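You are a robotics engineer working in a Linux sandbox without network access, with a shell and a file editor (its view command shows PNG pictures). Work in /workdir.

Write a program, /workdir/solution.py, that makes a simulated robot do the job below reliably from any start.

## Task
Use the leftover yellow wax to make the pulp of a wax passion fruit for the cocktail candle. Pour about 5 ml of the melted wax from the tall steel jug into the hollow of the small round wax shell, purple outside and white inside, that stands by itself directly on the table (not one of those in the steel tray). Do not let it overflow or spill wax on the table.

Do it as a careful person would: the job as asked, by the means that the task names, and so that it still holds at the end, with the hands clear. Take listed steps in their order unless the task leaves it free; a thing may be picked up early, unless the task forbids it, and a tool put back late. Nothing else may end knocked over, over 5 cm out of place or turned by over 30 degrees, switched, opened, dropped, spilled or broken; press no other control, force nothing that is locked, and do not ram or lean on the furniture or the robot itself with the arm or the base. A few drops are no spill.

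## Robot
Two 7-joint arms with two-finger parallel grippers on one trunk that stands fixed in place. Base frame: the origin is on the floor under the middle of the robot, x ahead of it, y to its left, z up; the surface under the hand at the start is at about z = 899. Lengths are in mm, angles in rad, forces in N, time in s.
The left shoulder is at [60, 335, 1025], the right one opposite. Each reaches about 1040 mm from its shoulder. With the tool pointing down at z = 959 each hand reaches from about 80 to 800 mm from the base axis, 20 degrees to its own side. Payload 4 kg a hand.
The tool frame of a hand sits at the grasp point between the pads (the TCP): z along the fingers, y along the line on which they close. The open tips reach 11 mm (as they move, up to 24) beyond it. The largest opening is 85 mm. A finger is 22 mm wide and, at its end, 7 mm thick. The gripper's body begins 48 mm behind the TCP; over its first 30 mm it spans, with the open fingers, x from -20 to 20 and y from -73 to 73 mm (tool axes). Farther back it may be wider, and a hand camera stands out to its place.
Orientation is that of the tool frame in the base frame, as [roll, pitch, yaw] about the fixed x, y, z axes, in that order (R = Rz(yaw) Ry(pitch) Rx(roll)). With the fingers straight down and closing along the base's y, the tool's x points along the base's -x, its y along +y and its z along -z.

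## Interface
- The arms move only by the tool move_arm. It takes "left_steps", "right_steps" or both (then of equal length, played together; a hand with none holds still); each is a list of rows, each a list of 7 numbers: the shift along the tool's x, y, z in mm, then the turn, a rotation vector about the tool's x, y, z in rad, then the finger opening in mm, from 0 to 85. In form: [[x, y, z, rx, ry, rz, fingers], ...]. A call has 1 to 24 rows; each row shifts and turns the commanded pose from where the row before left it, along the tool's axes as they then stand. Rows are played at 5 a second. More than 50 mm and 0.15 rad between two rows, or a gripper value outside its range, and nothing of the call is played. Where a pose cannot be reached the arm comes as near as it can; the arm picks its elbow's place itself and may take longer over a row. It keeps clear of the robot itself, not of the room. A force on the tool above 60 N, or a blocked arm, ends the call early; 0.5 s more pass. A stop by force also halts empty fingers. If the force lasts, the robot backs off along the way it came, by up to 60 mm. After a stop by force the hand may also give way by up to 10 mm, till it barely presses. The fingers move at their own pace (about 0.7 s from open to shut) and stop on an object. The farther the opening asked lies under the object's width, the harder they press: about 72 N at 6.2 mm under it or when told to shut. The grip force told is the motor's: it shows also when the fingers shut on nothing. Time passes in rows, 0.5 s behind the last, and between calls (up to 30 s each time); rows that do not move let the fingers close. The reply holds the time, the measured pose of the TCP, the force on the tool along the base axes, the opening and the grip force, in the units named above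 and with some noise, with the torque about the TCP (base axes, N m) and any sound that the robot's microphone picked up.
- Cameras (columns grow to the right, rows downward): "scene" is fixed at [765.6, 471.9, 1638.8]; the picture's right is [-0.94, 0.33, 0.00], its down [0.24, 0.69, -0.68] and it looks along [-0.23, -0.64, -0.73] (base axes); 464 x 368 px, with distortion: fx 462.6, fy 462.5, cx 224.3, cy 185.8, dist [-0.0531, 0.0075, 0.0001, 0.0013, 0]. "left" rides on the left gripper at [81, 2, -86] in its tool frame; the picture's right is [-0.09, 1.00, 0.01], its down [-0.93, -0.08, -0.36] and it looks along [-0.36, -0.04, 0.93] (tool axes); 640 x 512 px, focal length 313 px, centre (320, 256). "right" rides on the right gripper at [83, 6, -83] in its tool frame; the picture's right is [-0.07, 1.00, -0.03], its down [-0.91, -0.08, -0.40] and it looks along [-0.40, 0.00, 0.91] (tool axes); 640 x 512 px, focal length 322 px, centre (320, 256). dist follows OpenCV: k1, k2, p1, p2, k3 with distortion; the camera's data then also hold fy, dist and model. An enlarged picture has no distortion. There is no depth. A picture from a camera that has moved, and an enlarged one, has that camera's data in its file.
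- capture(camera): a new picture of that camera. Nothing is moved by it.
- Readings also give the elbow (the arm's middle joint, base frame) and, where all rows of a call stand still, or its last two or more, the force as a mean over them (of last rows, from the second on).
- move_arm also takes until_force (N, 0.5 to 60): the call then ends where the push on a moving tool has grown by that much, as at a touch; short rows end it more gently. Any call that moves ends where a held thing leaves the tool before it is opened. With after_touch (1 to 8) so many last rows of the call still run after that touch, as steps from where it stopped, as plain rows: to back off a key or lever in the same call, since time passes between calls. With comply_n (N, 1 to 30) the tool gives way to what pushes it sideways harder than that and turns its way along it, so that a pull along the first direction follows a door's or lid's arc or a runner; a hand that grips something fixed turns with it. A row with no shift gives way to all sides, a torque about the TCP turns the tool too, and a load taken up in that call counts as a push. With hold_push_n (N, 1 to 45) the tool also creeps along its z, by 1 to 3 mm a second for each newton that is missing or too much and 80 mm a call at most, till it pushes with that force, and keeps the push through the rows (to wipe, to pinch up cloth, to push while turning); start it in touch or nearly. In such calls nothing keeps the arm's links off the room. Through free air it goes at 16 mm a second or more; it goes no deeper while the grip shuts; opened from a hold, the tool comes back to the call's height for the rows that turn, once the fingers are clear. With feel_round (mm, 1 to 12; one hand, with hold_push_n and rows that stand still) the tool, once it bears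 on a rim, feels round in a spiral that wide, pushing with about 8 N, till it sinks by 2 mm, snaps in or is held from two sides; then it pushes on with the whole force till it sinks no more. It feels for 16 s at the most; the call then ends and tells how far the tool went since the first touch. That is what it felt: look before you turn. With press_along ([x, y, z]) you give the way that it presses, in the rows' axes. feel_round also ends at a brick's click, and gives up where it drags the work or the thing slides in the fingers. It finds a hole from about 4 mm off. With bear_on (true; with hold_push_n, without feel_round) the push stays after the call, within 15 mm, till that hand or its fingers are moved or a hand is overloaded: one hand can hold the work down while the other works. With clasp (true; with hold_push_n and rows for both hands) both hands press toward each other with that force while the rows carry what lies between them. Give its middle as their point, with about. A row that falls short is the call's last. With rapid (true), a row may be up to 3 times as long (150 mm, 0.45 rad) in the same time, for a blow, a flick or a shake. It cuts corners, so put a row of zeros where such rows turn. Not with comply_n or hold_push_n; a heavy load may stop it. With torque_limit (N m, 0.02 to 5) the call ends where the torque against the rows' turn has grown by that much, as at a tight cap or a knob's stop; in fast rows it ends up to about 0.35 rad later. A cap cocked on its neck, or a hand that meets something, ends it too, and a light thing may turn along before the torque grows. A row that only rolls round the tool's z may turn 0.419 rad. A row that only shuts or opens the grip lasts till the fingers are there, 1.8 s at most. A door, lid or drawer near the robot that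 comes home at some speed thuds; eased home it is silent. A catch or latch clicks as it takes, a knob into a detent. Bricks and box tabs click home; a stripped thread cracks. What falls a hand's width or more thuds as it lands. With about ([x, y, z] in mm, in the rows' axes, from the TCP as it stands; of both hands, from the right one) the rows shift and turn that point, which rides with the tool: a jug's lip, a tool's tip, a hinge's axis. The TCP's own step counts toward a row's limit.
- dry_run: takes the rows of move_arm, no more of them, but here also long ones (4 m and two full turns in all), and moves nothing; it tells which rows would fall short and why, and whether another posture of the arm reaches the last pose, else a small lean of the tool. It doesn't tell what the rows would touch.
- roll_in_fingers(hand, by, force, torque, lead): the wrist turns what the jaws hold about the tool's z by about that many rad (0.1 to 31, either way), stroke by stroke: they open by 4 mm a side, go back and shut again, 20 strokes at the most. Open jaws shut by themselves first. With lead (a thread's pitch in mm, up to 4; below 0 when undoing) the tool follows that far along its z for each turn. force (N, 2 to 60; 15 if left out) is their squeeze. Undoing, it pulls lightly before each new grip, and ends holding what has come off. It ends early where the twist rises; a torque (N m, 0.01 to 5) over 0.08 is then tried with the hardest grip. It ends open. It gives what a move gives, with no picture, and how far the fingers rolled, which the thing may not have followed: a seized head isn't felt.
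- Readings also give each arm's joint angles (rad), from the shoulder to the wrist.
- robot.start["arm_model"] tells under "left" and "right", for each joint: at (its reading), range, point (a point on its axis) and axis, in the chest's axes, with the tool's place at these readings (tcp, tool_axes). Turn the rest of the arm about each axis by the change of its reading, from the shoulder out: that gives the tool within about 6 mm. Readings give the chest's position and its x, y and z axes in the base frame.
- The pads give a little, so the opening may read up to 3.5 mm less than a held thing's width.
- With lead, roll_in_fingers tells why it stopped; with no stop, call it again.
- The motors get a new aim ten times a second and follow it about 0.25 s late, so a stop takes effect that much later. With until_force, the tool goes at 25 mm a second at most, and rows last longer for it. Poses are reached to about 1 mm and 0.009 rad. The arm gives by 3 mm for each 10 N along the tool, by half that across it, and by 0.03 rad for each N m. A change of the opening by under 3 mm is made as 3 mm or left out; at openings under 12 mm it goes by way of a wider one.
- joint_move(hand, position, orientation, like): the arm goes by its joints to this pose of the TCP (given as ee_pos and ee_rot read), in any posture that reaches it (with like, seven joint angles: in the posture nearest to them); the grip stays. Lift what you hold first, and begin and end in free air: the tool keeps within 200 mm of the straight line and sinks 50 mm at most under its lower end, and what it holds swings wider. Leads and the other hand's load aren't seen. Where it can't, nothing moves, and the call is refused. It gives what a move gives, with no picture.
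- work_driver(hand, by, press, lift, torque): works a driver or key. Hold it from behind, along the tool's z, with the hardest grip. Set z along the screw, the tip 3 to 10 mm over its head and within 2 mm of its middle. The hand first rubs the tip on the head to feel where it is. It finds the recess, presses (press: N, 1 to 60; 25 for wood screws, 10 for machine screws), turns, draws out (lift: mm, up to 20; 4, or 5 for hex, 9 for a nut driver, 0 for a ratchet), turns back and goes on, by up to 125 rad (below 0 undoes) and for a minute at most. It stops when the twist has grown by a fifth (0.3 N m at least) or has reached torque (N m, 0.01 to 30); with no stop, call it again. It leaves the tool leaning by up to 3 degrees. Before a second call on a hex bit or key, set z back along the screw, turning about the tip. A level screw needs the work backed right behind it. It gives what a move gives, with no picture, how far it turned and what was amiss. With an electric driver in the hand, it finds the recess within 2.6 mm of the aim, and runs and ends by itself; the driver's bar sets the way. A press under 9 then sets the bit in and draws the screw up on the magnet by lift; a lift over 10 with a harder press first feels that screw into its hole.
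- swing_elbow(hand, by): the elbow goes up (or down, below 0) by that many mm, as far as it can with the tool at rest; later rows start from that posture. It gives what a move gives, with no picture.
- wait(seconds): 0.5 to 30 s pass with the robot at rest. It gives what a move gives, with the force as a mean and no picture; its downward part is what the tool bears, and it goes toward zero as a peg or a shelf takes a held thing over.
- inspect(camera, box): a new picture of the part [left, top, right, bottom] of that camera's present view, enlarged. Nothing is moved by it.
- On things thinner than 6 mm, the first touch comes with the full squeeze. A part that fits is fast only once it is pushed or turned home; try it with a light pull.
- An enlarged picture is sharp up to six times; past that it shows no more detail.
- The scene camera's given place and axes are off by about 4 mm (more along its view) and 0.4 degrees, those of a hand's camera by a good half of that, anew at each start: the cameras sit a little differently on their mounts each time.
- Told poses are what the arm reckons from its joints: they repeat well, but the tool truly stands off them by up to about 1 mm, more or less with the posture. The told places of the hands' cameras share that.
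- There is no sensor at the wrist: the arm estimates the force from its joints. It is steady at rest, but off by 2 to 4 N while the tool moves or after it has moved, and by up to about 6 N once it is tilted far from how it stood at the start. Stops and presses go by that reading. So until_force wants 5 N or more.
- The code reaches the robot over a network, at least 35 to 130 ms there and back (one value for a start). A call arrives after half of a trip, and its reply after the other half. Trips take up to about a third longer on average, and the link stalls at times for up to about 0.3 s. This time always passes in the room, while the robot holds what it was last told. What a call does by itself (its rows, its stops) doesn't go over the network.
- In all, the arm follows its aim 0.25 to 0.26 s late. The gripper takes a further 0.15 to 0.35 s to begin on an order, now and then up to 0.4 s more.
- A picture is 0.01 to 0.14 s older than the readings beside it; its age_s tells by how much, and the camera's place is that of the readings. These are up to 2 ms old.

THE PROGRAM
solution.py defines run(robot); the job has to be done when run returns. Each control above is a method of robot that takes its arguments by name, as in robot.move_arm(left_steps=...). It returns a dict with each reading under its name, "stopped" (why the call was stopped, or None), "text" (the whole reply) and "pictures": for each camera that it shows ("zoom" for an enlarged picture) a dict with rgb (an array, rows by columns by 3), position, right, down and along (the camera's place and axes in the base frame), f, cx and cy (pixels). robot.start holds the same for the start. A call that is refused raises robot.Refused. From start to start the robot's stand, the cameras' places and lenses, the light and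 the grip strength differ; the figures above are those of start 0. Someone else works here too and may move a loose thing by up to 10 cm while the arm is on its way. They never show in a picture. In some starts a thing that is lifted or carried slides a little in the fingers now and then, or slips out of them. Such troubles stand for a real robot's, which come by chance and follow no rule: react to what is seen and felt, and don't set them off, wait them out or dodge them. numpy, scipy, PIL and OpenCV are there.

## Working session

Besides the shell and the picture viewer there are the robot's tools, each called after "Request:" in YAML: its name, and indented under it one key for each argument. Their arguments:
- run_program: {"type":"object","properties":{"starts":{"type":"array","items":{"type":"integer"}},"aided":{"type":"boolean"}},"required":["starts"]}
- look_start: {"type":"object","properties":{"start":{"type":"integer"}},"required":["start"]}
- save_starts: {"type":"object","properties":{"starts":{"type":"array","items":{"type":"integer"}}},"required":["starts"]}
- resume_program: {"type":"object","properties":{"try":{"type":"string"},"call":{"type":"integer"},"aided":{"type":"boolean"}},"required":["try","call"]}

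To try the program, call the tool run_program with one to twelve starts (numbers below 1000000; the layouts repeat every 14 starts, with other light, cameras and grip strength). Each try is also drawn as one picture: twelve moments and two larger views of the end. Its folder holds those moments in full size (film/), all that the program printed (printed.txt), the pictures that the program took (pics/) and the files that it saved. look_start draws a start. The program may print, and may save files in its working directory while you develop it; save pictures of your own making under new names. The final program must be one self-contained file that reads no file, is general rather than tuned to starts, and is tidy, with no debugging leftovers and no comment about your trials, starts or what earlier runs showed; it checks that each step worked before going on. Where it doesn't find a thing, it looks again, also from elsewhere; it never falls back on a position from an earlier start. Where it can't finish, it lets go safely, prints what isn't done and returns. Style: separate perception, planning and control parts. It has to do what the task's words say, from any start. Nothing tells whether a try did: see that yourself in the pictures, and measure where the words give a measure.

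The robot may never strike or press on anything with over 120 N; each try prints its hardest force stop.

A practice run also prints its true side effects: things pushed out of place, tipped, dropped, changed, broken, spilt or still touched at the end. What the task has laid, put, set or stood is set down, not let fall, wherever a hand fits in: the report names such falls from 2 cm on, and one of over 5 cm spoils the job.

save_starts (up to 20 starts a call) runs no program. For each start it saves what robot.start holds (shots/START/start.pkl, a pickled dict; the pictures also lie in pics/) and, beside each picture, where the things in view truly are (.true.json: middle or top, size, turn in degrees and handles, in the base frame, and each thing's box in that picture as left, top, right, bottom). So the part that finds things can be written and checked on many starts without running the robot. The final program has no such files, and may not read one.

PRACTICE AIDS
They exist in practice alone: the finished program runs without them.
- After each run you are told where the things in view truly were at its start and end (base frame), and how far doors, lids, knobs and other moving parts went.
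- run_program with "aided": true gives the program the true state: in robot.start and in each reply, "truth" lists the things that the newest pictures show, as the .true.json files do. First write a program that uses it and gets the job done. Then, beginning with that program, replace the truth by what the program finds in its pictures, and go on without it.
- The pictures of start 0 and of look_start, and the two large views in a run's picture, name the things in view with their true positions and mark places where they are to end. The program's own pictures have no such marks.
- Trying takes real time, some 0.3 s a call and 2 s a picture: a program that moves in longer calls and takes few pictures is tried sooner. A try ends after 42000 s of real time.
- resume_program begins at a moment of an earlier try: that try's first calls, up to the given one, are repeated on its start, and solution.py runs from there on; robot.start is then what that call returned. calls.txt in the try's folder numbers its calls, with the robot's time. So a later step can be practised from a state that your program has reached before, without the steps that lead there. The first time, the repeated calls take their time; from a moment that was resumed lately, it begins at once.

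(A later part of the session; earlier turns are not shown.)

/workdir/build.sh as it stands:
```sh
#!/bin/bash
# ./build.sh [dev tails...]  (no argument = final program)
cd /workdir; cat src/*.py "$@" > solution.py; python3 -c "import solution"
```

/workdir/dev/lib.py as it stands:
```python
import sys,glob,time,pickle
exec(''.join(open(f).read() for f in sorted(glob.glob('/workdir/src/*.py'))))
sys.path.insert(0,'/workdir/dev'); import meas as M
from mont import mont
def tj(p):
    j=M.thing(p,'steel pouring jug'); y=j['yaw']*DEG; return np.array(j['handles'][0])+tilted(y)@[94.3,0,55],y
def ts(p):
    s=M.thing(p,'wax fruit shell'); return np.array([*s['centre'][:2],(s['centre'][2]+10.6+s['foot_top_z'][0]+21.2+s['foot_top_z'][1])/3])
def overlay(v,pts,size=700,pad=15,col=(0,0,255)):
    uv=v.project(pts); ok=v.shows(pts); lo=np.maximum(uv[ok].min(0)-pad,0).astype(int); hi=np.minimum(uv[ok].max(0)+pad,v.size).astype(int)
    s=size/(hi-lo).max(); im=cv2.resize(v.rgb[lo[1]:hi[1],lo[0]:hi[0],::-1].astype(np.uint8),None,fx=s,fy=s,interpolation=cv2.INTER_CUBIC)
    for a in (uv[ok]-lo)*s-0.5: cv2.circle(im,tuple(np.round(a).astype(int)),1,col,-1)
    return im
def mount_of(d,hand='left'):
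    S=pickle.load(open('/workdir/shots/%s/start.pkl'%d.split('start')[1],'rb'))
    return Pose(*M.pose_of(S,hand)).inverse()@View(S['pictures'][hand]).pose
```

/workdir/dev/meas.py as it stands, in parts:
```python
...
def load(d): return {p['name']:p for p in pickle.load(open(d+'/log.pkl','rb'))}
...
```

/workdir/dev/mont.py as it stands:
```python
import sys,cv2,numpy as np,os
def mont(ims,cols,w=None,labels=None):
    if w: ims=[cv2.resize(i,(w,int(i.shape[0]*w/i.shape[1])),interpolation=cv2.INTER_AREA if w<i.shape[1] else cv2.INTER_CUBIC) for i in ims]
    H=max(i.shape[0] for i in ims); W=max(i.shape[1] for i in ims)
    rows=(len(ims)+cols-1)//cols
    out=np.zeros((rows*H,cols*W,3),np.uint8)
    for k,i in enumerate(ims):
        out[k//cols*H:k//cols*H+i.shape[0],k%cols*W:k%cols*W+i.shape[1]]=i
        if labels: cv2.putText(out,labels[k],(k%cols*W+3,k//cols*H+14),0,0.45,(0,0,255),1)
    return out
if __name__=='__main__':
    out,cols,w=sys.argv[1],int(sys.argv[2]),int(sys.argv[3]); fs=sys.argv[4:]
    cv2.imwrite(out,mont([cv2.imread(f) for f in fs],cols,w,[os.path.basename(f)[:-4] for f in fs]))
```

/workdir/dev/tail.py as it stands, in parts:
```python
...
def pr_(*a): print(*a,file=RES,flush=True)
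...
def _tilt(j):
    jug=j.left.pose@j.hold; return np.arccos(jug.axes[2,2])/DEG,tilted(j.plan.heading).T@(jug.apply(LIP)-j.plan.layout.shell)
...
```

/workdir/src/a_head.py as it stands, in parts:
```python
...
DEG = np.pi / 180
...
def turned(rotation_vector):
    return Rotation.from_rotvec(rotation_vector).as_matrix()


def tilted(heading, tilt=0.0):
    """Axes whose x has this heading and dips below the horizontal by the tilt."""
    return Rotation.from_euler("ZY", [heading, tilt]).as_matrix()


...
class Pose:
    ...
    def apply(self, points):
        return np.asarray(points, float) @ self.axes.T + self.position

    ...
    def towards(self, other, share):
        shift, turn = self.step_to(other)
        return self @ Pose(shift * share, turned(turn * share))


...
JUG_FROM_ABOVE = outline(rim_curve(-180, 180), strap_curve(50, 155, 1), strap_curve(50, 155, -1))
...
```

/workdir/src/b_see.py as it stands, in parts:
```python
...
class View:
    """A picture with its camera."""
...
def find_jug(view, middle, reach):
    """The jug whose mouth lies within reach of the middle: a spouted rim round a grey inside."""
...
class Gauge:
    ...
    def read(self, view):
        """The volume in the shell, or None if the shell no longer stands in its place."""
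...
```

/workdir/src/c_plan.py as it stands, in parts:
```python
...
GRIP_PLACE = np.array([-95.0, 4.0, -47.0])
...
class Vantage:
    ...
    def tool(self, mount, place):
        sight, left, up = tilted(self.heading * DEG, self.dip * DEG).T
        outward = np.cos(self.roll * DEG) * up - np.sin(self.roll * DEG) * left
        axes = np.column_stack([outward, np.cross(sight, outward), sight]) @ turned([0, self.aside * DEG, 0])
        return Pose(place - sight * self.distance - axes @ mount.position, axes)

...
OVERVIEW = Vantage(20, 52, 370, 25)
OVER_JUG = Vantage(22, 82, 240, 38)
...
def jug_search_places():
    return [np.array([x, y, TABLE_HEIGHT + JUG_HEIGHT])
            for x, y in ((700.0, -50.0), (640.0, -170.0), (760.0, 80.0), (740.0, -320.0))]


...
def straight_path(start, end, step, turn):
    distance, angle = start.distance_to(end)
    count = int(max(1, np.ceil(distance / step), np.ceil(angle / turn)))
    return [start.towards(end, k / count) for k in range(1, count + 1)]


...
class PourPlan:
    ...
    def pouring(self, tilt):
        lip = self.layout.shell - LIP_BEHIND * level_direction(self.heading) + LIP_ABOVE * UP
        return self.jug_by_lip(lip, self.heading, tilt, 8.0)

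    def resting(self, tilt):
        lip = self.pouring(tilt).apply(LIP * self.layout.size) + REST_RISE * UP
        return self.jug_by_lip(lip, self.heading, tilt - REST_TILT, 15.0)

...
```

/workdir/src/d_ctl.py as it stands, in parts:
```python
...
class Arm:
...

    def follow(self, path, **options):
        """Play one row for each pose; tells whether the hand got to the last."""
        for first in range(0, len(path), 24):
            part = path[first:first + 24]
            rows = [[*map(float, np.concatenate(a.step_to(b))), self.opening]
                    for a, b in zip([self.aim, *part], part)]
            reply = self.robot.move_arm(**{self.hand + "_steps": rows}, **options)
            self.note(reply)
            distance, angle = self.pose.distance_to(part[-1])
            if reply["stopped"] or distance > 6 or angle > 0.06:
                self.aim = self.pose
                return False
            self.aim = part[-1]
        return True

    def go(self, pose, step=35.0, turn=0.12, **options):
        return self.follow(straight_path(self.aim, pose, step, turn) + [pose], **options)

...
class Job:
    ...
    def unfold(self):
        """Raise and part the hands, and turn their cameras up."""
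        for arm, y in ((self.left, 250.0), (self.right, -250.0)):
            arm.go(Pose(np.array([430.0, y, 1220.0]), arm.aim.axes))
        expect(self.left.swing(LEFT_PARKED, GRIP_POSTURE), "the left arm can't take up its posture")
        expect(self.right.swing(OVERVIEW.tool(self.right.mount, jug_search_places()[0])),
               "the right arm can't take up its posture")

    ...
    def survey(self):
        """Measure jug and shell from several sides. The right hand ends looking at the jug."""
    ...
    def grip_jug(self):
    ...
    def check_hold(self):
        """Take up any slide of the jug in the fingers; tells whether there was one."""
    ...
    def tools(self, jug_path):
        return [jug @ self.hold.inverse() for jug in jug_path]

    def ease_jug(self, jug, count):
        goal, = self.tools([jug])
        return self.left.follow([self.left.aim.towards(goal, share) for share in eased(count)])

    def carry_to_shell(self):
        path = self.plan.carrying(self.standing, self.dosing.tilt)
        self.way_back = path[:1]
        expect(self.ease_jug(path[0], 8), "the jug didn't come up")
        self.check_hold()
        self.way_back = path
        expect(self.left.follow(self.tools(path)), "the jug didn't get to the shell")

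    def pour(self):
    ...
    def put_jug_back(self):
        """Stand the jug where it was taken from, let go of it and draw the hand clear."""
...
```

Request:
run_program:
  starts: [20,24]
  aided: true

```text
start 20: the program ran to its end; ended at 204 s after 125 calls; force stops 0; side effects: none; picture: runs/013_start20/film.png
truly, at the start (base frame, mm): steel pouring jug middle [725.0, -168.0, 968.0], turned 38.0 degrees; wax fruit shell middle [818.0, -89.0, 901.0], turned -78.0 degrees; waxy teaspoon middle [574.0, -309.0, 897.0], turned -53.0 degrees
truly, at the end (base frame, mm): steel pouring jug middle [722.0, -168.0, 968.0], turned 39.0 degrees; wax fruit shell middle [818.0, -89.0, 901.0], turned -78.0 degrees; garland stem middle [944.0, -268.0, 916.0], turned to 0.1 degrees (shut 0.0, open 70.0); garland stem middle [939.0, -349.0, 921.0], turned to 0.0 degrees (shut 0.0, open 70.0); garland stem middle [953.0, -196.0, 922.0], turned to 0.0 degrees (shut 0.0, open 70.0); garland stem middle [924.0, -416.0, 916.0], turned to 0.6 degrees (shut 0.0, open 70.0); silk flower garland middle [947.0, -118.0, 916.0], turned -94.0 degrees; garland stem middle [930.0, -505.0, 923.0], turned to 0.0 degrees (shut 0.0, open 70.0); garland stem middle [961.0, -38.0, 920.0], turned to 0.0 degrees (shut 0.0, open 70.0); cardboard wick holder middle [874.0, 31.0, 1057.0], turned -48.0 degrees; cocktail glass candle middle [873.0, 29.0, 993.0], turned -48.0 degrees; waxy teaspoon middle [574.0, -309.0, 897.0], turned -53.0 degrees; garland stem middle [927.0, -584.0, 916.0], turned to -0.0 degrees (shut 0.0, open 70.0); garland stem middle [960.0, 47.0, 917.0], turned to 0.4 degrees (shut 0.0, open 70.0); kitchen scale middle [690.0,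 411.0, 899.0], turned -95.0 degrees; dial thermometer middle [777.0, -713.0, 997.0], turned -115.0 degrees
truly, parts that move: kitchen scale tare button slides from 0 (shut) to 2 (open) mm: -0 at the start, -0 to -0 on the way, -0 at the end; garland stem turns from 0 (shut) to 70 (open) degrees: 0 at the start, 0 to 0 on the way, 0 at the end; garland stem turns from 0 (shut) to 70 (open) degrees: 0.1 at the start, 0.1 to 0.1 on the way, 0.1 at the end; garland stem turns from 0 (shut) to 70 (open) degrees: 0 at the start, 0 to 0 on the way, 0 at the end; garland stem turns from 0 (shut) to 70 (open) degrees: 0 at the start, 0 to 0 on the way, 0 at the end; garland stem turns from 0 (shut) to 70 (open) degrees: 0.4 at the start, 0.4 to 0.4 on the way, 0.4 at the end; garland stem turns from 0 (shut) to 70 (open) degrees: 0.6 at the start, 0.6 to 0.6 on the way, 0.6 at the end; garland stem turns from 0 (shut) to 70 (open) degrees: 0 at the start, 0 to 0 on the way, 0 at the end
Poured about 4.5 ml of wax into the shell and put the jug back.

start 24: the program ran to its end; ended at 214 s after 130 calls; force stops 0; side effects: none; picture: runs/013_start24/film.png
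truly, at the start (base frame, mm): steel pouring jug middle [656.0, -61.0, 969.0], turned 47.0 degrees; wax fruit shell middle [787.0, 25.0, 902.0], turned -86.0 degrees; waxy teaspoon middle [537.0, -263.0, 898.0], turned -42.0 degrees
truly, at the end (base frame, mm): steel pouring jug middle [655.0, -64.0, 969.0], turned 48.0 degrees; wax fruit shell middle [787.0, 25.0, 902.0], turned -86.0 degrees; garland stem middle [902.0, -164.0, 918.0], turned to 0.2 degrees (shut 0.0, open 70.0); garland stem middle [900.0, -247.0, 923.0], turned to 0.0 degrees (shut 0.0, open 70.0); garland stem middle [909.0, -91.0, 924.0], turned to 0.0 degrees (shut 0.0, open 70.0); garland stem middle [887.0, -316.0, 918.0], turned to 0.6 degrees (shut 0.0, open 70.0); silk flower garland middle [900.0, -11.0, 918.0], turned -92.0 degrees; garland stem middle [897.0, -407.0, 925.0], turned to 0.0 degrees (shut 0.0, open 70.0); garland stem middle [912.0, 71.0, 921.0], turned to 0.0 degrees (shut 0.0, open 70.0); garland stem middle [895.0, -488.0, 918.0], turned to -0.0 degrees (shut 0.0, open 70.0); cardboard wick holder middle [834.0, 154.0, 1058.0], turned -148.0 degrees; cocktail glass candle middle [832.0, 155.0, 994.0], turned -148.0 degrees; waxy teaspoon middle [537.0, -263.0, 898.0], turned -42.0 degrees; garland stem middle [908.0, 159.0, 919.0], turned to 0.5 degrees (shut 0.0, open 70.0); kitchen scale tare button middle [475.0, 530.0, 911.0], slid to -0.0 (shut 0.0, open 2.0); dial thermometer middle [762.0, -620.0, 998.0], turned -96.0 degrees
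truly, parts that move: kitchen scale tare button slides from 0 (shut) to 2 (open) mm: -0 at the start, -0 to -0 on the way, -0 at the end; garland stem turns from 0 (shut) to 70 (open) degrees: 0 at the start, 0 to 0 on the way, 0 at the end; garland stem turns from 0 (shut) to 70 (open) degrees: 0.2 at the start, 0.2 to 0.2 on the way, 0.2 at the end; garland stem turns from 0 (shut) to 70 (open) degrees: 0 at the start, 0 to 0 on the way, 0 at the end; garland stem turns from 0 (shut) to 70 (open) degrees: 0 at the start, 0 to 0 on the way, 0 at the end; garland stem turns from 0 (shut) to 70 (open) degrees: 0.5 at the start, 0.5 to 0.5 on the way, 0.5 at the end; garland stem turns from 0 (shut) to 70 (open) degrees: 0.6 at the start, 0.6 to 0.6 on the way, 0.6 at the end; garland stem turns from 0 (shut) to 70 (open) degrees: 0 at the start, 0 to 0 on the way, 0 at the end
Beginning again: the jug has been moved.
Poured about 4.7 ml of wax into the shell and put the jug back.
```

```bash
cd /workdir; cat runs/013_start20/res.txt | tr -s ' ' | cut -c1-260 | awk '!/^hold False/ || (n++%6==0)'; echo; cat runs/013_start24/res.txt | tr -s ' ' | cut -c1-260 | grep -v '^hold False' | awk '!/^P/{print} /^P/{printf "%s:%s(%s) ",$2,$3,$5}'
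```

```text
layout t35 [ 740.5 -155. 1043.8] 37.7 [817.8 -89.8 912.6] misfit 4.0 size 0.982 e [ 2.1 -2.8 -2.4] psi 50 105 q [0.67, 0.55, 0.61, 0.59] h [37.5, 38.0, 38.5, 36.1] candles [873.2 33.6]
 ERR jug [-1.8 -2. -1.2] -0.3 shell [-0.2 -0.8 1. ]
 qR [-2.9 -0.8 -1.9 1.1 -1.7 1.7 0.5] qL [-0.5 0.1 -0.1 2.3 1.3 -1.3 -0.7]
check_jug [ 0.1 -0.2 0. ]
check_jug [ 0.1 -0.1 0. ]
check_jug [-0.4 -0.2 0. ]
hold None [-93.6 3.8 -44.5] [ 0.1 -0.9 -0.1] d [-2.12, -4.65, 1.84, -0.15, -0.06, 0.89] 0.57 w 3.2 true [ 3.7 -1.6 1.1]
!! move_arm None ['clock: 49.3', 'right hand out of reach, approached as far as the arm can: row 6 (row 6: joint 1 at its end (1 is at the shoulder); short by 20.0 mm and 0.035 rad)', "right joints allow a turn about the tool's z of: [3.316, -2.793]"]
layout t49 [ 740.4 -154.9 1043.7] 37.7 [817.8 -89.8 912.2] misfit 4.0 size 0.984 e [ 2.1 -2.8 -2.2] psi 50 105 q [0.67, 0.55, 0.61, 0.59] h [37.5, 38.0, 38.5, 36.1] candles [873.2 33.6]
 ERR jug [-0.9 -0.9 -2.3] -0.3 shell [-0.2 -0.8 0.6]
 qR [-3.1 -1.3 -1.5 0.9 -2.6 1.7 0.3] qL [ 0.4 1. -0.3 1.6 0.4 -1. 0. ]
hold True [-93.7 4. -44.6] [-0.4 0.5 -0.2] d [0.24, -0.17, 0.23, -0.05, 0.43, -1.39] 0.55 w 3.2 true [ 2.8 -1.3 0.6]
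hold True [-93.9 4.2 -44.5] [-0. -0.5 -0.3] d [-0.14, -0.14, 0.11, -0.15, -0.35, 1.0] 0.59 w 3.2 true [ 3.4 -0.5 0.1]
P 77.50 0.00 brink -75.98 [-41.6 4.8 159.8] 0.99 [0. 0.] t60 015
P 77.50 0.00 brink -0.18 [-5.8 0.1 14.9] 0.99 [0. 0.] t66 016
hold False [-93.9 4.2 -44.5] [-0. -0.5 -0.3] d [0.06, 0.02, -0.09, -0.18, -0.02, -0.02] 0.59 w 3.2 true [ 3.4 -1. 0.7]
P 77.85 0.00 brink -0.25 [-5.9 0.7 14.8] 0.99 [0. 0.] t72 018
P 78.20 0.00 brink -0.08 [-6.4 0.1 14. ] 0.99 [0. 0.] t78 020
P 78.55 0.00 brink -0.14 [-6.4 0.1 13.7] 0.99 [0. 0.] t84 022
P 78.90 0.00 brink -0.09 [-6.5 0.2 11.4] 0.99 [0. 0.] t90 024
P 79.25 0.00 brink 0.19 [-6.3 0.1 11.5] 0.99 [0. 0.] t96 026
P 79.60 0.00 brink -0.05 [-6. 0.9 11.8] 0.99 [0. 0.] t102 028
hold False [-93.9 4.2 -44.5] [-0. -0.5 -0.3] d [-0.08, 0.02, -0.03, -0.01, -0.06, 0.26] 0.57 w 3.2 true [ 3.3 -0.3 0.9]
P 79.95 0.00 brink 0.12 [-6.8 0.7 11.9] 0.99 [0. 0.] t109 030
P 80.30 0.00 brink -0.18 [-5.9 0.1 11.6] 0.99 [0. 0.] t115 032
P 80.65 0.00 brink -0.24 [-5.5 1. 11.3] 0.99 [0. 0.] t121 034
P 81.00 0.00 brink -0.30 [-5.9 0. 11.9] 0.99 [0. 0.] t127 036
P 81.35 0.00 brink -0.02 [-6.4 0.7 11.9] 0.99 [0. 0.] t133 038
P 81.70 0.07 brink 0.03 [-6.9 0.4 11. ] 0.99 [0. 0.] t139 040
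hold False [-93.9 4.2 -44.5] [-0. -0.5 -0.3] d [0.03, 0.14, -0.22, -0.12, -0.1, 0.19] 0.55 w 3.2 true [ 2.8 -0.1 0.7]
P 81.90 0.77 brink -0.11 [-6.2 0.8 11.6] 0.99 [0. 0.] t145 042
P 81.95 1.68 brink -0.28 [-6.3 1.5 11.5] 0.99 [0. 0.] t151 044
P 81.96 2.17 brink -0.06 [-5.9 1.3 10.3] 0.99 [0. 0.] t157 046
P 82.06 2.74 brink -0.05 [-6.7 0.7 11.3] 0.99 [0. 0.] t163 048
P 82.14 3.45 brink -0.07 [-6.6 1.2 11.6] 0.99 [0. 0.] t169 050
P 82.17 4.13 brink -0.16 [-6.3 0.6 11. ] 0.99 [0. 0.] t175 052
hold False [-93.9 4.2 -44.5] [-0. -0.5 -0.3] d [-0.08, 0.05, -0.08, -0.03, -0.06, 0.26] 0.56 w 3.2 true [ 3.4 -0.9 0.5]
P 82.11 4.48 brink -0.21 [-6.5 0.8 11. ] 0.99 [0. 0.] t181 054
hold True [-93.8 4. -44.4] [-0.3 0.4 -0.3] d [-0.08, 0.05, -0.13, 0.05, 0.26, -0.84] 0.55 w 3.2 true [ 2.7 -1.5 0.7]
hold True [-93.9 4.5 -44.4] [-0.6 0.6 -0.3] d [-0.03, -0.07, 0.5, 0.01, 0.33, -0.24] 0.55 w 3.2 true [ 2.7 -1.6 -0.1]
END 4.658852286490461 t204

layout t37 [ 669.8 -46.8 1046.8] 47.2 [786.5 22.5 914.2] misfit 2.6 size 0.991 e [-1.6 0.2 2.8] psi 50 105 q [0.66, 0.54, 0.57, 0.59] h [46.7, 47.0, 47.4, 47.5] candles [850.7 149.6]
 ERR jug [-0.6 -2.8 -0.2] 0.2 shell [-0.5 -2.5 1.6]
 qR [-2.6 -0.5 -2.1 1.4 -1.4 1.3 0.6] qL [-0.4 0.1 0. 2.3 1.3 -1.3 -0.7]
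EXC check_jug Setback('the jug has been moved')
EXC grip_jug Setback('the jug has been moved')
layout t59 [ 668.6 -45.3 1044.1] 47.0 [785. 23.8 911.2] misfit 1.8 size 0.993 e [-0.1 -0.2 2.8] psi 50 105 q [0.65, 0.55, 0.57, 0.56] h [46.7, 47.3, 47.4, 45.5] candles [852.6 151.8]
 ERR jug [-1.7 -1.3 -2.9] -0.0 shell [-2. -1.2 -1.4]
 qR [-2.6 -0.5 -2.2 1.4 -1.4 1.3 0.6] qL [-0.5 0.2 -0.1 2.3 1.3 -1.3 -0.7]
check_jug [-0.1 -0.1 0. ]
check_jug [-0. -0.1 0. ]
check_jug [-0.8 -0.5 0. ]
hold None [-93.9 3.4 -45.9] [-0. -0.5 -0.3] d [3.2, -1.39, 1.66, -0.22, 0.01, 0.53] 0.55 w 3.3 true [ 3.7 -1.8 1.7]
layout t71 [ 668.7 -45.6 1044.2] 47.0 [785.3 23.8 911.7] misfit 1.8 size 0.991 e [-0.2 -0.2 2.3] psi 50 105 q [0.65, 0.55, 0.57, 0.56] h [46.7, 47.3, 47.4, 45.5] candles [852.6 151.8]
 ERR jug [-1.6 -0.5 -2.8] -0.0 shell [-1.7 -1.2 -0.9]
 qR [-3. -1. -2.4 1.1 -1.9 1.3 0.7] qL [ 0.4 0.9 -0.3 2. 0.1 -1.3 0.2]
hold True [-94. 2.8 -46. ] [ 0.2 1.3 -0.4] d [0.16, 0.0, -0.57, -0.08, -0.26, -1.87] 0.55 w 3.3 true [ 4. -1.5 1.4]
hold True [-94.1 3. -46.1] [ 0.5 0.6 -0.5] d [0.09, -0.14, 0.19, -0.1, -0.21, 0.73] 0.54 w 3.3 true [ 4. -1.3 1.9]
77.50:0.00(-75.97) 77.50:0.00(0.06) 77.85:0.00(-0.12) 78.20:0.00(0.11) hold True [-94.2 3.5 -45.9] [ 0.3 0.5 -0.8] d [-0.21, -0.12, 0.43, -0.35, 0.18, 0.12] 0.54 w 3.3 true [ 4.9 -0.9 1. ]
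78.15:0.00(-0.25) 78.50:0.00(0.08) 78.85:0.00(-0.10) 79.20:0.00(-0.10) 79.55:0.00(0.06) 79.90:0.00(-0.11) 80.25:0.00(0.11) 80.60:0.00(-0.24) 80.95:0.23(-0.36) 81.15:0.70(-0.16) 81.25:1.44(-0.15) 81.30:2.02(0.09) 81.38:2.80(-0.22) 81.42:3.18(-0.03) 81.54:4.72(-0.27) hold True [-94.1 3.2 -45.8] [ 0.1 1.6 -0.8] d [-0.07, 0.14, -0.27, 0.03, 0.18, -1.07] 0.56 w 3.3 true [ 3.6 -1.7 1.7]
hold True [-94.1 3.2 -45.8] [-0.2 1.8 -0.7] d [0.05, 0.08, 0.03, 0.15, 0.33, -0.22] 0.55 w 3.3 true [ 3.2 -1.9 1.4]
END 4.4819127896590265 t214
```

View /workdir/runs/013_start24/film.png

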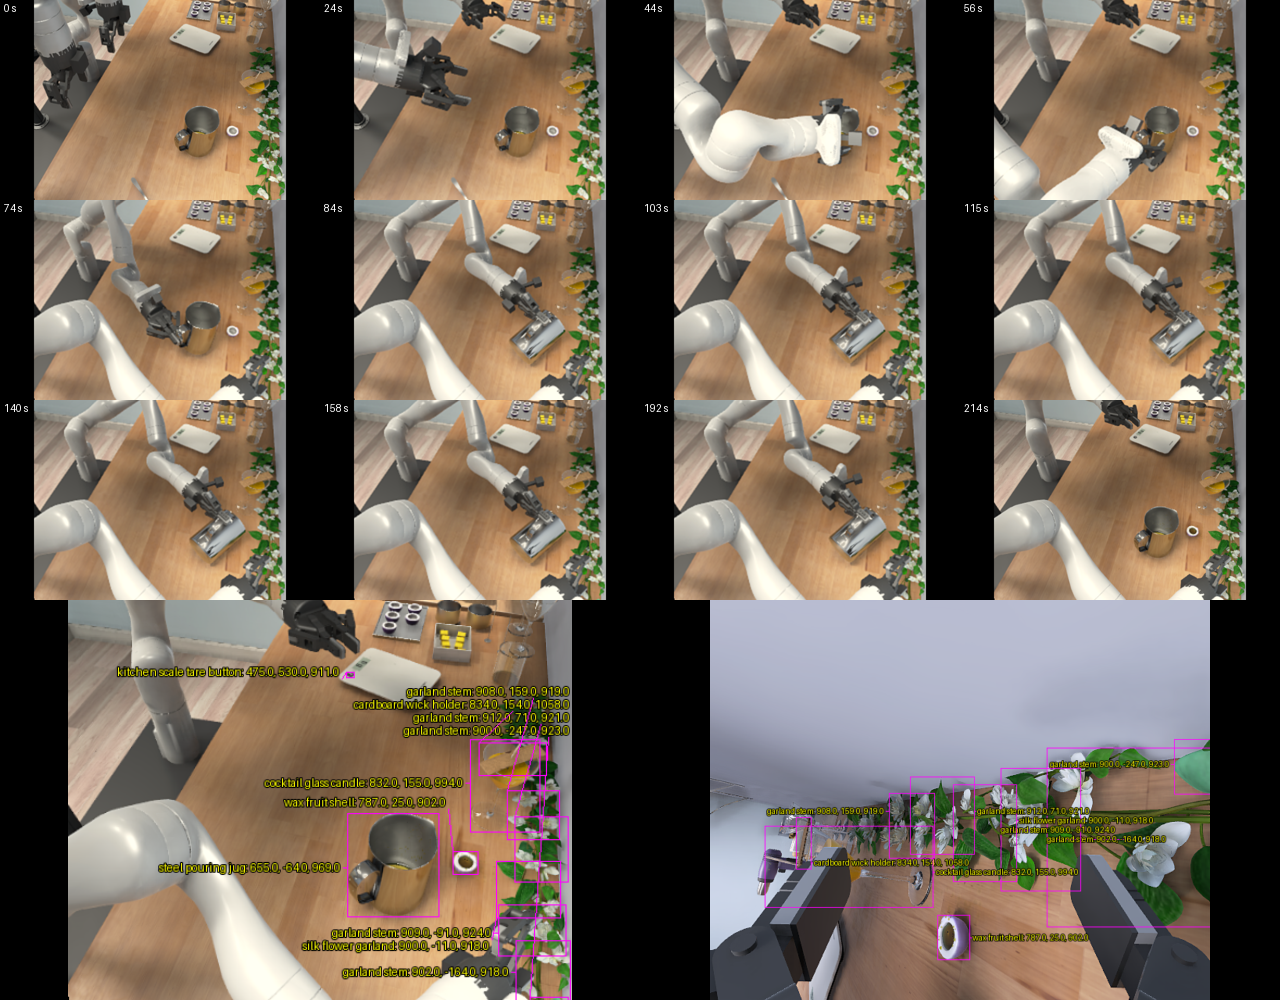

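```bash
cd /workdir; cat > dev/t8.py <<'E'
exec(open('/workdir/dev/lib.py').read())
S=pickle.load(open('shots/20/start.pkl','rb')); K=M.Kin(S,'right'); m=mount_of('start20','right'); print(K.lo,K.hi)
for V,p in [(OVERVIEW,jug_search_places()[0]),(OVER_JUG,jug_search_places()[0])]:
  T=V.tool(m,p); print(T.position)
  for q0 in ([0,0.2,0,1.6,0,0.3,-0.5],[0.3,0.4,0.8,1.8,-1.2,0.6,0.6],[0.3,0.4,-0.8,1.8,1.2,0.6,-1],[-0.5,0.4,0.8,1.8,-1.2,0.6,0.6]):
    q,e=K.ik(T.position,T.axes,q0); print(q.round(2),round(e,3),K.fk(q)[2][3].round())
for q in ([-2.6,-0.5,-2.1,1.4,-1.4,1.3,0.6],[0.54,0.5,1.04,1.4,-1.4,1.3,0.6],[-3.1,-1.3,-1.5,0.9,-2.6,1.7,0.3]): print(K.fk(q)[0].round(),K.fk(q)[2][3].round())
E
python3 dev/t8.py
cat > dev/x1.py <<'E'


def _pour(self):
    self.check_hold()
    if GRIP_PLACE[2]!=-55: return
    def T(): return _tilt(self)[0]
    for mode in ('lip','roll','roll3'):
        out=[]
        for t in np.arange(75,76,0.07)*DEG:
            back=(3 if mode=='roll3' else 1.5)*DEG
            brink,rest=self.plan.pouring(t-back),self.plan.resting(t)
            peak=self.tools([self.plan.pouring(t)])[0]
            if mode!='lip':
                bt=peak@Pose(np.zeros(3),turned([0,0,back])); brink=bt@self.hold
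            self.ease_jug(brink,6); b=T()
            self.left.follow([self.left.aim.towards(peak,.5)]+[peak]*4); out.append((b+back/DEG-t/DEG,T()-t/DEG))
            self.ease_jug(rest,5)
        out=np.array(out); pr_(mode,'brink',out[:,0].round(2).tolist(),'\n  peak',out[:,1].round(2).tolist(),out.std(0).round(2).tolist())
    pr_('still',[(self.left.follow([self.left.aim]),round(T(),2))[1].item() for k in range(8)])
Job.pour=_pour
def _do(self):
    self.unfold()
    for z,x in((-47,-95),(-51,-94.7),(-55,-94.3),(-59,-94),(-63,-93.6)):
        GRIP_PLACE[:]=x,4,z; pr_('== grip',z)
        self.survey(); self.grip_jug(); self.carry_to_shell(); self.pour(); self.put_jug_back()
Job.do=_do
E
python3 - <<'E'
s=open('/workdir/src/d_ctl.py').read()
s=s.replace("return self.follow(straight_path(self.aim, pose, step, turn) + [pose], **options)","""\"\"\"Move in a straight line and come fully to rest, as pictures lag behind the readings.\"\"\"
        return self.follow(straight_path(self.aim, pose, step, turn) + [pose] * 4)""").replace("turn=0.12, **options)","turn=0.12)").replace("def follow(self, path, **options)","def follow(self, path)").replace(": rows}, **options)",": rows})")
open('/workdir/src/d_ctl.py','w').write(s)
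E
./build.sh dev/tail.py dev/x1.py
```

```text
[-3.05433 -2.19911 -3.05433  0.03491 -3.05433 -2.04204 -3.05433] [3.05433 2.19911 3.05433 2.53073 3.05433 2.04204 3.05433]
[ 523.92772453 -115.44362924 1236.31825871]
[ 0.16 -0.17 -0.29  1.93  0.24  0.29 -0.32] 0.0 [ -11. -347. 1439.]
[-0.17 -0.19 -0.55  1.93 -0.09  0.28 -0.01] 0.0 [ -22. -323. 1437.]
[ 0.21 -0.17 -0.26  1.93  0.29  0.29 -0.37] 0.001 [  -9. -350. 1439.]
[-0.62 -0.27 -0.84  1.92 -0.69  0.35  0.54] 0.0 [ -40. -268. 1429.]
[ 675.32375211  -61.34674174 1175.50957881]
[ 0.25  0.34 -0.25  1.34  0.22  0.67 -0.18] 0.001 [ 197. -300. 1421.]
[ 0.96  0.39  0.82  1.36 -0.52  0.73  0.34] 0.0 [ 160. -201. 1412.]
[-0.13  0.46 -0.9   1.32  0.72  0.79 -0.51] 0.0 [ 241. -361. 1403.]
[-0.01  0.4  -0.67  1.33  0.53  0.73 -0.39] 0.0 [ 222. -338. 1413.]
[ 683. -164. 1186.] [ 229. -211. 1391.]
[ 695. -184. 1186.] [ 242. -231. 1391.]
[ 875. -348. 1078.] [ 466. -302. 1131.]
```

Request:
run_program:
  starts: [20]
  aided: true

```text
start 20: the program ran to its end; ended at 47 s after 21 calls; force stops 0; side effects: none; picture: runs/014_start20/film.png
truly, at the start (base frame, mm): steel pouring jug middle [725.0, -168.0, 968.0], turned 38.0 degrees; wax fruit shell middle [818.0, -89.0, 901.0], turned -78.0 degrees; waxy teaspoon middle [574.0, -309.0, 897.0], turned -53.0 degrees
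truly, at the end (base frame, mm): steel pouring jug middle [725.0, -168.0, 968.0], turned 38.0 degrees; wax fruit shell middle [818.0, -89.0, 901.0], turned -78.0 degrees; waxy teaspoon middle [574.0, -309.0, 897.0], turned -53.0 degrees; garland stem middle [944.0, -268.0, 916.0], turned to 0.1 degrees (shut 0.0, open 70.0); cocktail glass candle middle [873.0, 29.0, 993.0], turned -48.0 degrees; garland stem middle [953.0, -196.0, 922.0], turned to 0.0 degrees (shut 0.0, open 70.0); garland stem middle [939.0, -349.0, 921.0], turned to 0.0 degrees (shut 0.0, open 70.0); cardboard wick holder middle [874.0, 31.0, 1057.0], turned -48.0 degrees; garland stem middle [924.0, -416.0, 916.0], turned to 0.6 degrees (shut 0.0, open 70.0); silk flower garland middle [947.0, -118.0, 916.0], turned -94.0 degrees; garland stem middle [961.0, -38.0, 920.0], turned to 0.0 degrees (shut 0.0, open 70.0); garland stem middle [930.0, -505.0, 923.0], turned to 0.0 degrees (shut 0.0, open 70.0); garland stem middle [960.0, 47.0, 917.0], turned to 0.4 degrees (shut 0.0, open 70.0); garland stem middle [927.0, -584.0, 916.0], turned to -0.0 degrees (shut 0.0, open 70.0)
truly, parts that move: kitchen scale tare button slides from 0 (shut) to 2 (open) mm: -0 at the start, -0 to -0 on the way, -0 at the end; garland stem turns from 0 (shut) to 70 (open) degrees: 0 at the start, 0 to 0 on the way, 0 at the end; garland stem turns from 0 (shut) to 70 (open) degrees: 0.1 at the start, 0.1 to 0.1 on the way, 0.1 at the end; garland stem turns from 0 (shut) to 70 (open) degrees: 0 at the start, 0 to 0 on the way, 0 at the end; garland stem turns from 0 (shut) to 70 (open) degrees: 0 at the start, 0 to 0 on the way, 0 at the end; garland stem turns from 0 (shut) to 70 (open) degrees: 0.4 at the start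, 0.4 to 0.4 on the way, 0.4 at the end; garland stem turns from 0 (shut) to 70 (open) degrees: 0.6 at the start, 0.6 to 0.6 on the way, 0.6 at the end; garland stem turns from 0 (shut) to 70 (open) degrees: 0 at the start, 0 to 0 on the way, 0 at the end
Not done: the jug has been moved. The shell holds about 0.0 of the 5 ml of wax.
```

```bash
cd /workdir; cat runs/014_start20/res.txt | tr -s ' ' | grep -v '^check_jug\|^ qR' | sed -E 's/ d \[[^]]*\]//; s/psi.*//' | cut -c1-220
```

```text
== grip -47
layout t40 [ 741.9 -156.3 1046.8] 38.4 [819.6 -91.7 915.1] misfit 3.1 size 0.985 e [ 0.6 -2.3 -0.8] 
 ERR jug [-0.4 -3.4 1.8] 0.4 shell [ 1.6 -2.7 3.5]
EXC check_jug Setback('the jug has been moved')
EXC grip_jug Setback('the jug has been moved')
```

```bash
cd /workdir; cat > dev/t9.py <<'E'
exec(open('/workdir/dev/lib.py').read())
ims=[]
for d in sys.argv[1:]:
    L=M.load(d)
    for k,p in L.items():
        if k[4:] not in('search','sight_jug','check_jug'): continue
        v=View(p); O,y=tj(p); f=find_jug(v,O,30)
        print(k,v.pose.position.round(1),f and (v.pose.axes.T@(f.place-O)).round(1),f and round(f.quality,2),f and round((f.heading-y)/DEG,1))
        if len(ims)<6: ims.append(overlay(v,Pose(f.place,tilted(f.heading)).apply(JUG_FROM_ABOVE[:,0]),620,25))
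cv2.imwrite('view/a.png',mont(ims,3))
E
python3 dev/t9.py runs/014_start20 runs/013_start24
```

```text
000_search [ 485.8 -127.9 1345.8] [ 5.1  1.  10.5] 0.55 0.3
001_sight_jug [ 718.  -168.1 1273.8] [2.6 1.3 3. ] 0.67 -0.6
002_search [ 815.4  -90.6 1235.7] None None NoneTraceback (most recent call last):
  File "/workdir/dev/t9.py", line 9, in <module>
    if len(ims)<6: ims.append(overlay(v,Pose(f.place,tilted(f.heading)).apply(JUG_FROM_ABOVE[:,0]),620,25))
                                             ^^^^^^^
AttributeError: 'NoneType' object has no attribute 'place'
```

View /workdir/view/a.png

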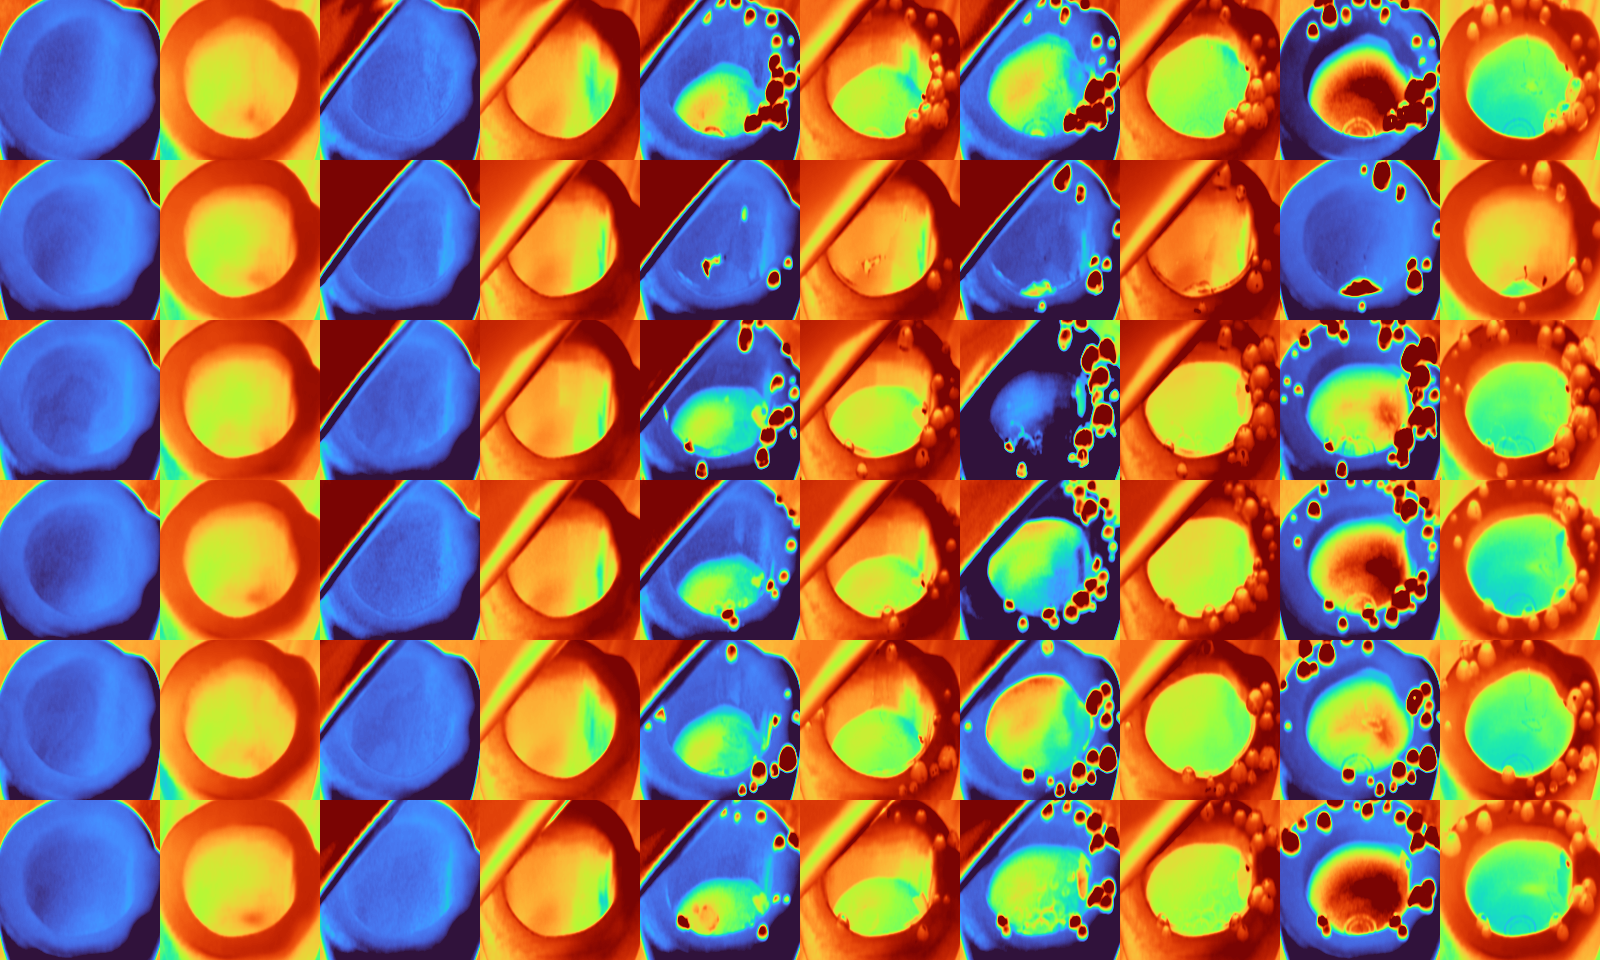

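```bash
cd /workdir; sed -i 's/if len(ims)<6:/if f and len(ims)<6:/; s/620,25/480,25/' dev/t9.py; python3 dev/t9.py runs/014_start20 runs/013_start24 && echo ok
```

```text
000_search [ 485.8 -127.9 1345.8] [ 5.1  1.  10.5] 0.55 0.3
001_sight_jug [ 718.  -168.1 1273.8] [2.6 1.3 3. ] 0.67 -0.6
002_search [ 815.4  -90.6 1235.7] None None None
005_sight_jug [ 688.3 -305.9 1233.5] [ 0.3 -0.8 -4.6] 0.62 0.5
006_sight_jug [ 773.5 -325.9 1249.5] [ 0.5 -1.4 -3.9] 0.61 0.7
007_check_jug [ 773.6 -325.9 1249.3] [ 0.4 -1.6 -4.2] 0.61 0.9
008_check_jug [ 773.6 -325.8 1249.3] [2.7 0.2 4. ] 0.57 -1.9
000_search [ 485.4 -128.2 1345.1] [-0.9  2.4  3.4] 0.54 -0.0
001_sight_jug [ 638.8  -55.8 1280.6] [0.6 3.5 8.3] 0.65 -0.4
004_sight_jug [ 615.5 -195.1 1228.5] [-2.   2.4  3.1] 0.57 0.4
005_sight_jug [ 700.  -216.5 1245.1] [1.5 2.3 9. ] 0.56 -1.7
006_check_jug [ 700.  -216.5 1244.9] [1.5 2.6 9.4] 0.56 -1.7
007_search [ 485.8 -129.1 1345.3] [-0.9  3.   3. ] 0.55 0.3
008_sight_jug [ 638.   -56.5 1279.9] [0.3 3.7 7.9] 0.65 -0.4
011_sight_jug [ 614.3 -196.6 1229.9] [-2.1  2.8  2.9] 0.57 0.5
012_sight_jug [ 699.5 -216.7 1244.7] [1.4 2.3 8.7] 0.56 -1.6
013_check_jug [ 699.4 -216.5 1244.6] [1.6 2.4 8.8] 0.55 -1.6
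014_check_jug [ 699.3 -216.5 1244.8] [1.5 2.3 8.6] 0.54 -1.8
015_check_jug [ 699.3 -216.4 1244.8] [0.9 2.9 8.1] 0.5 -0.9
ok
```

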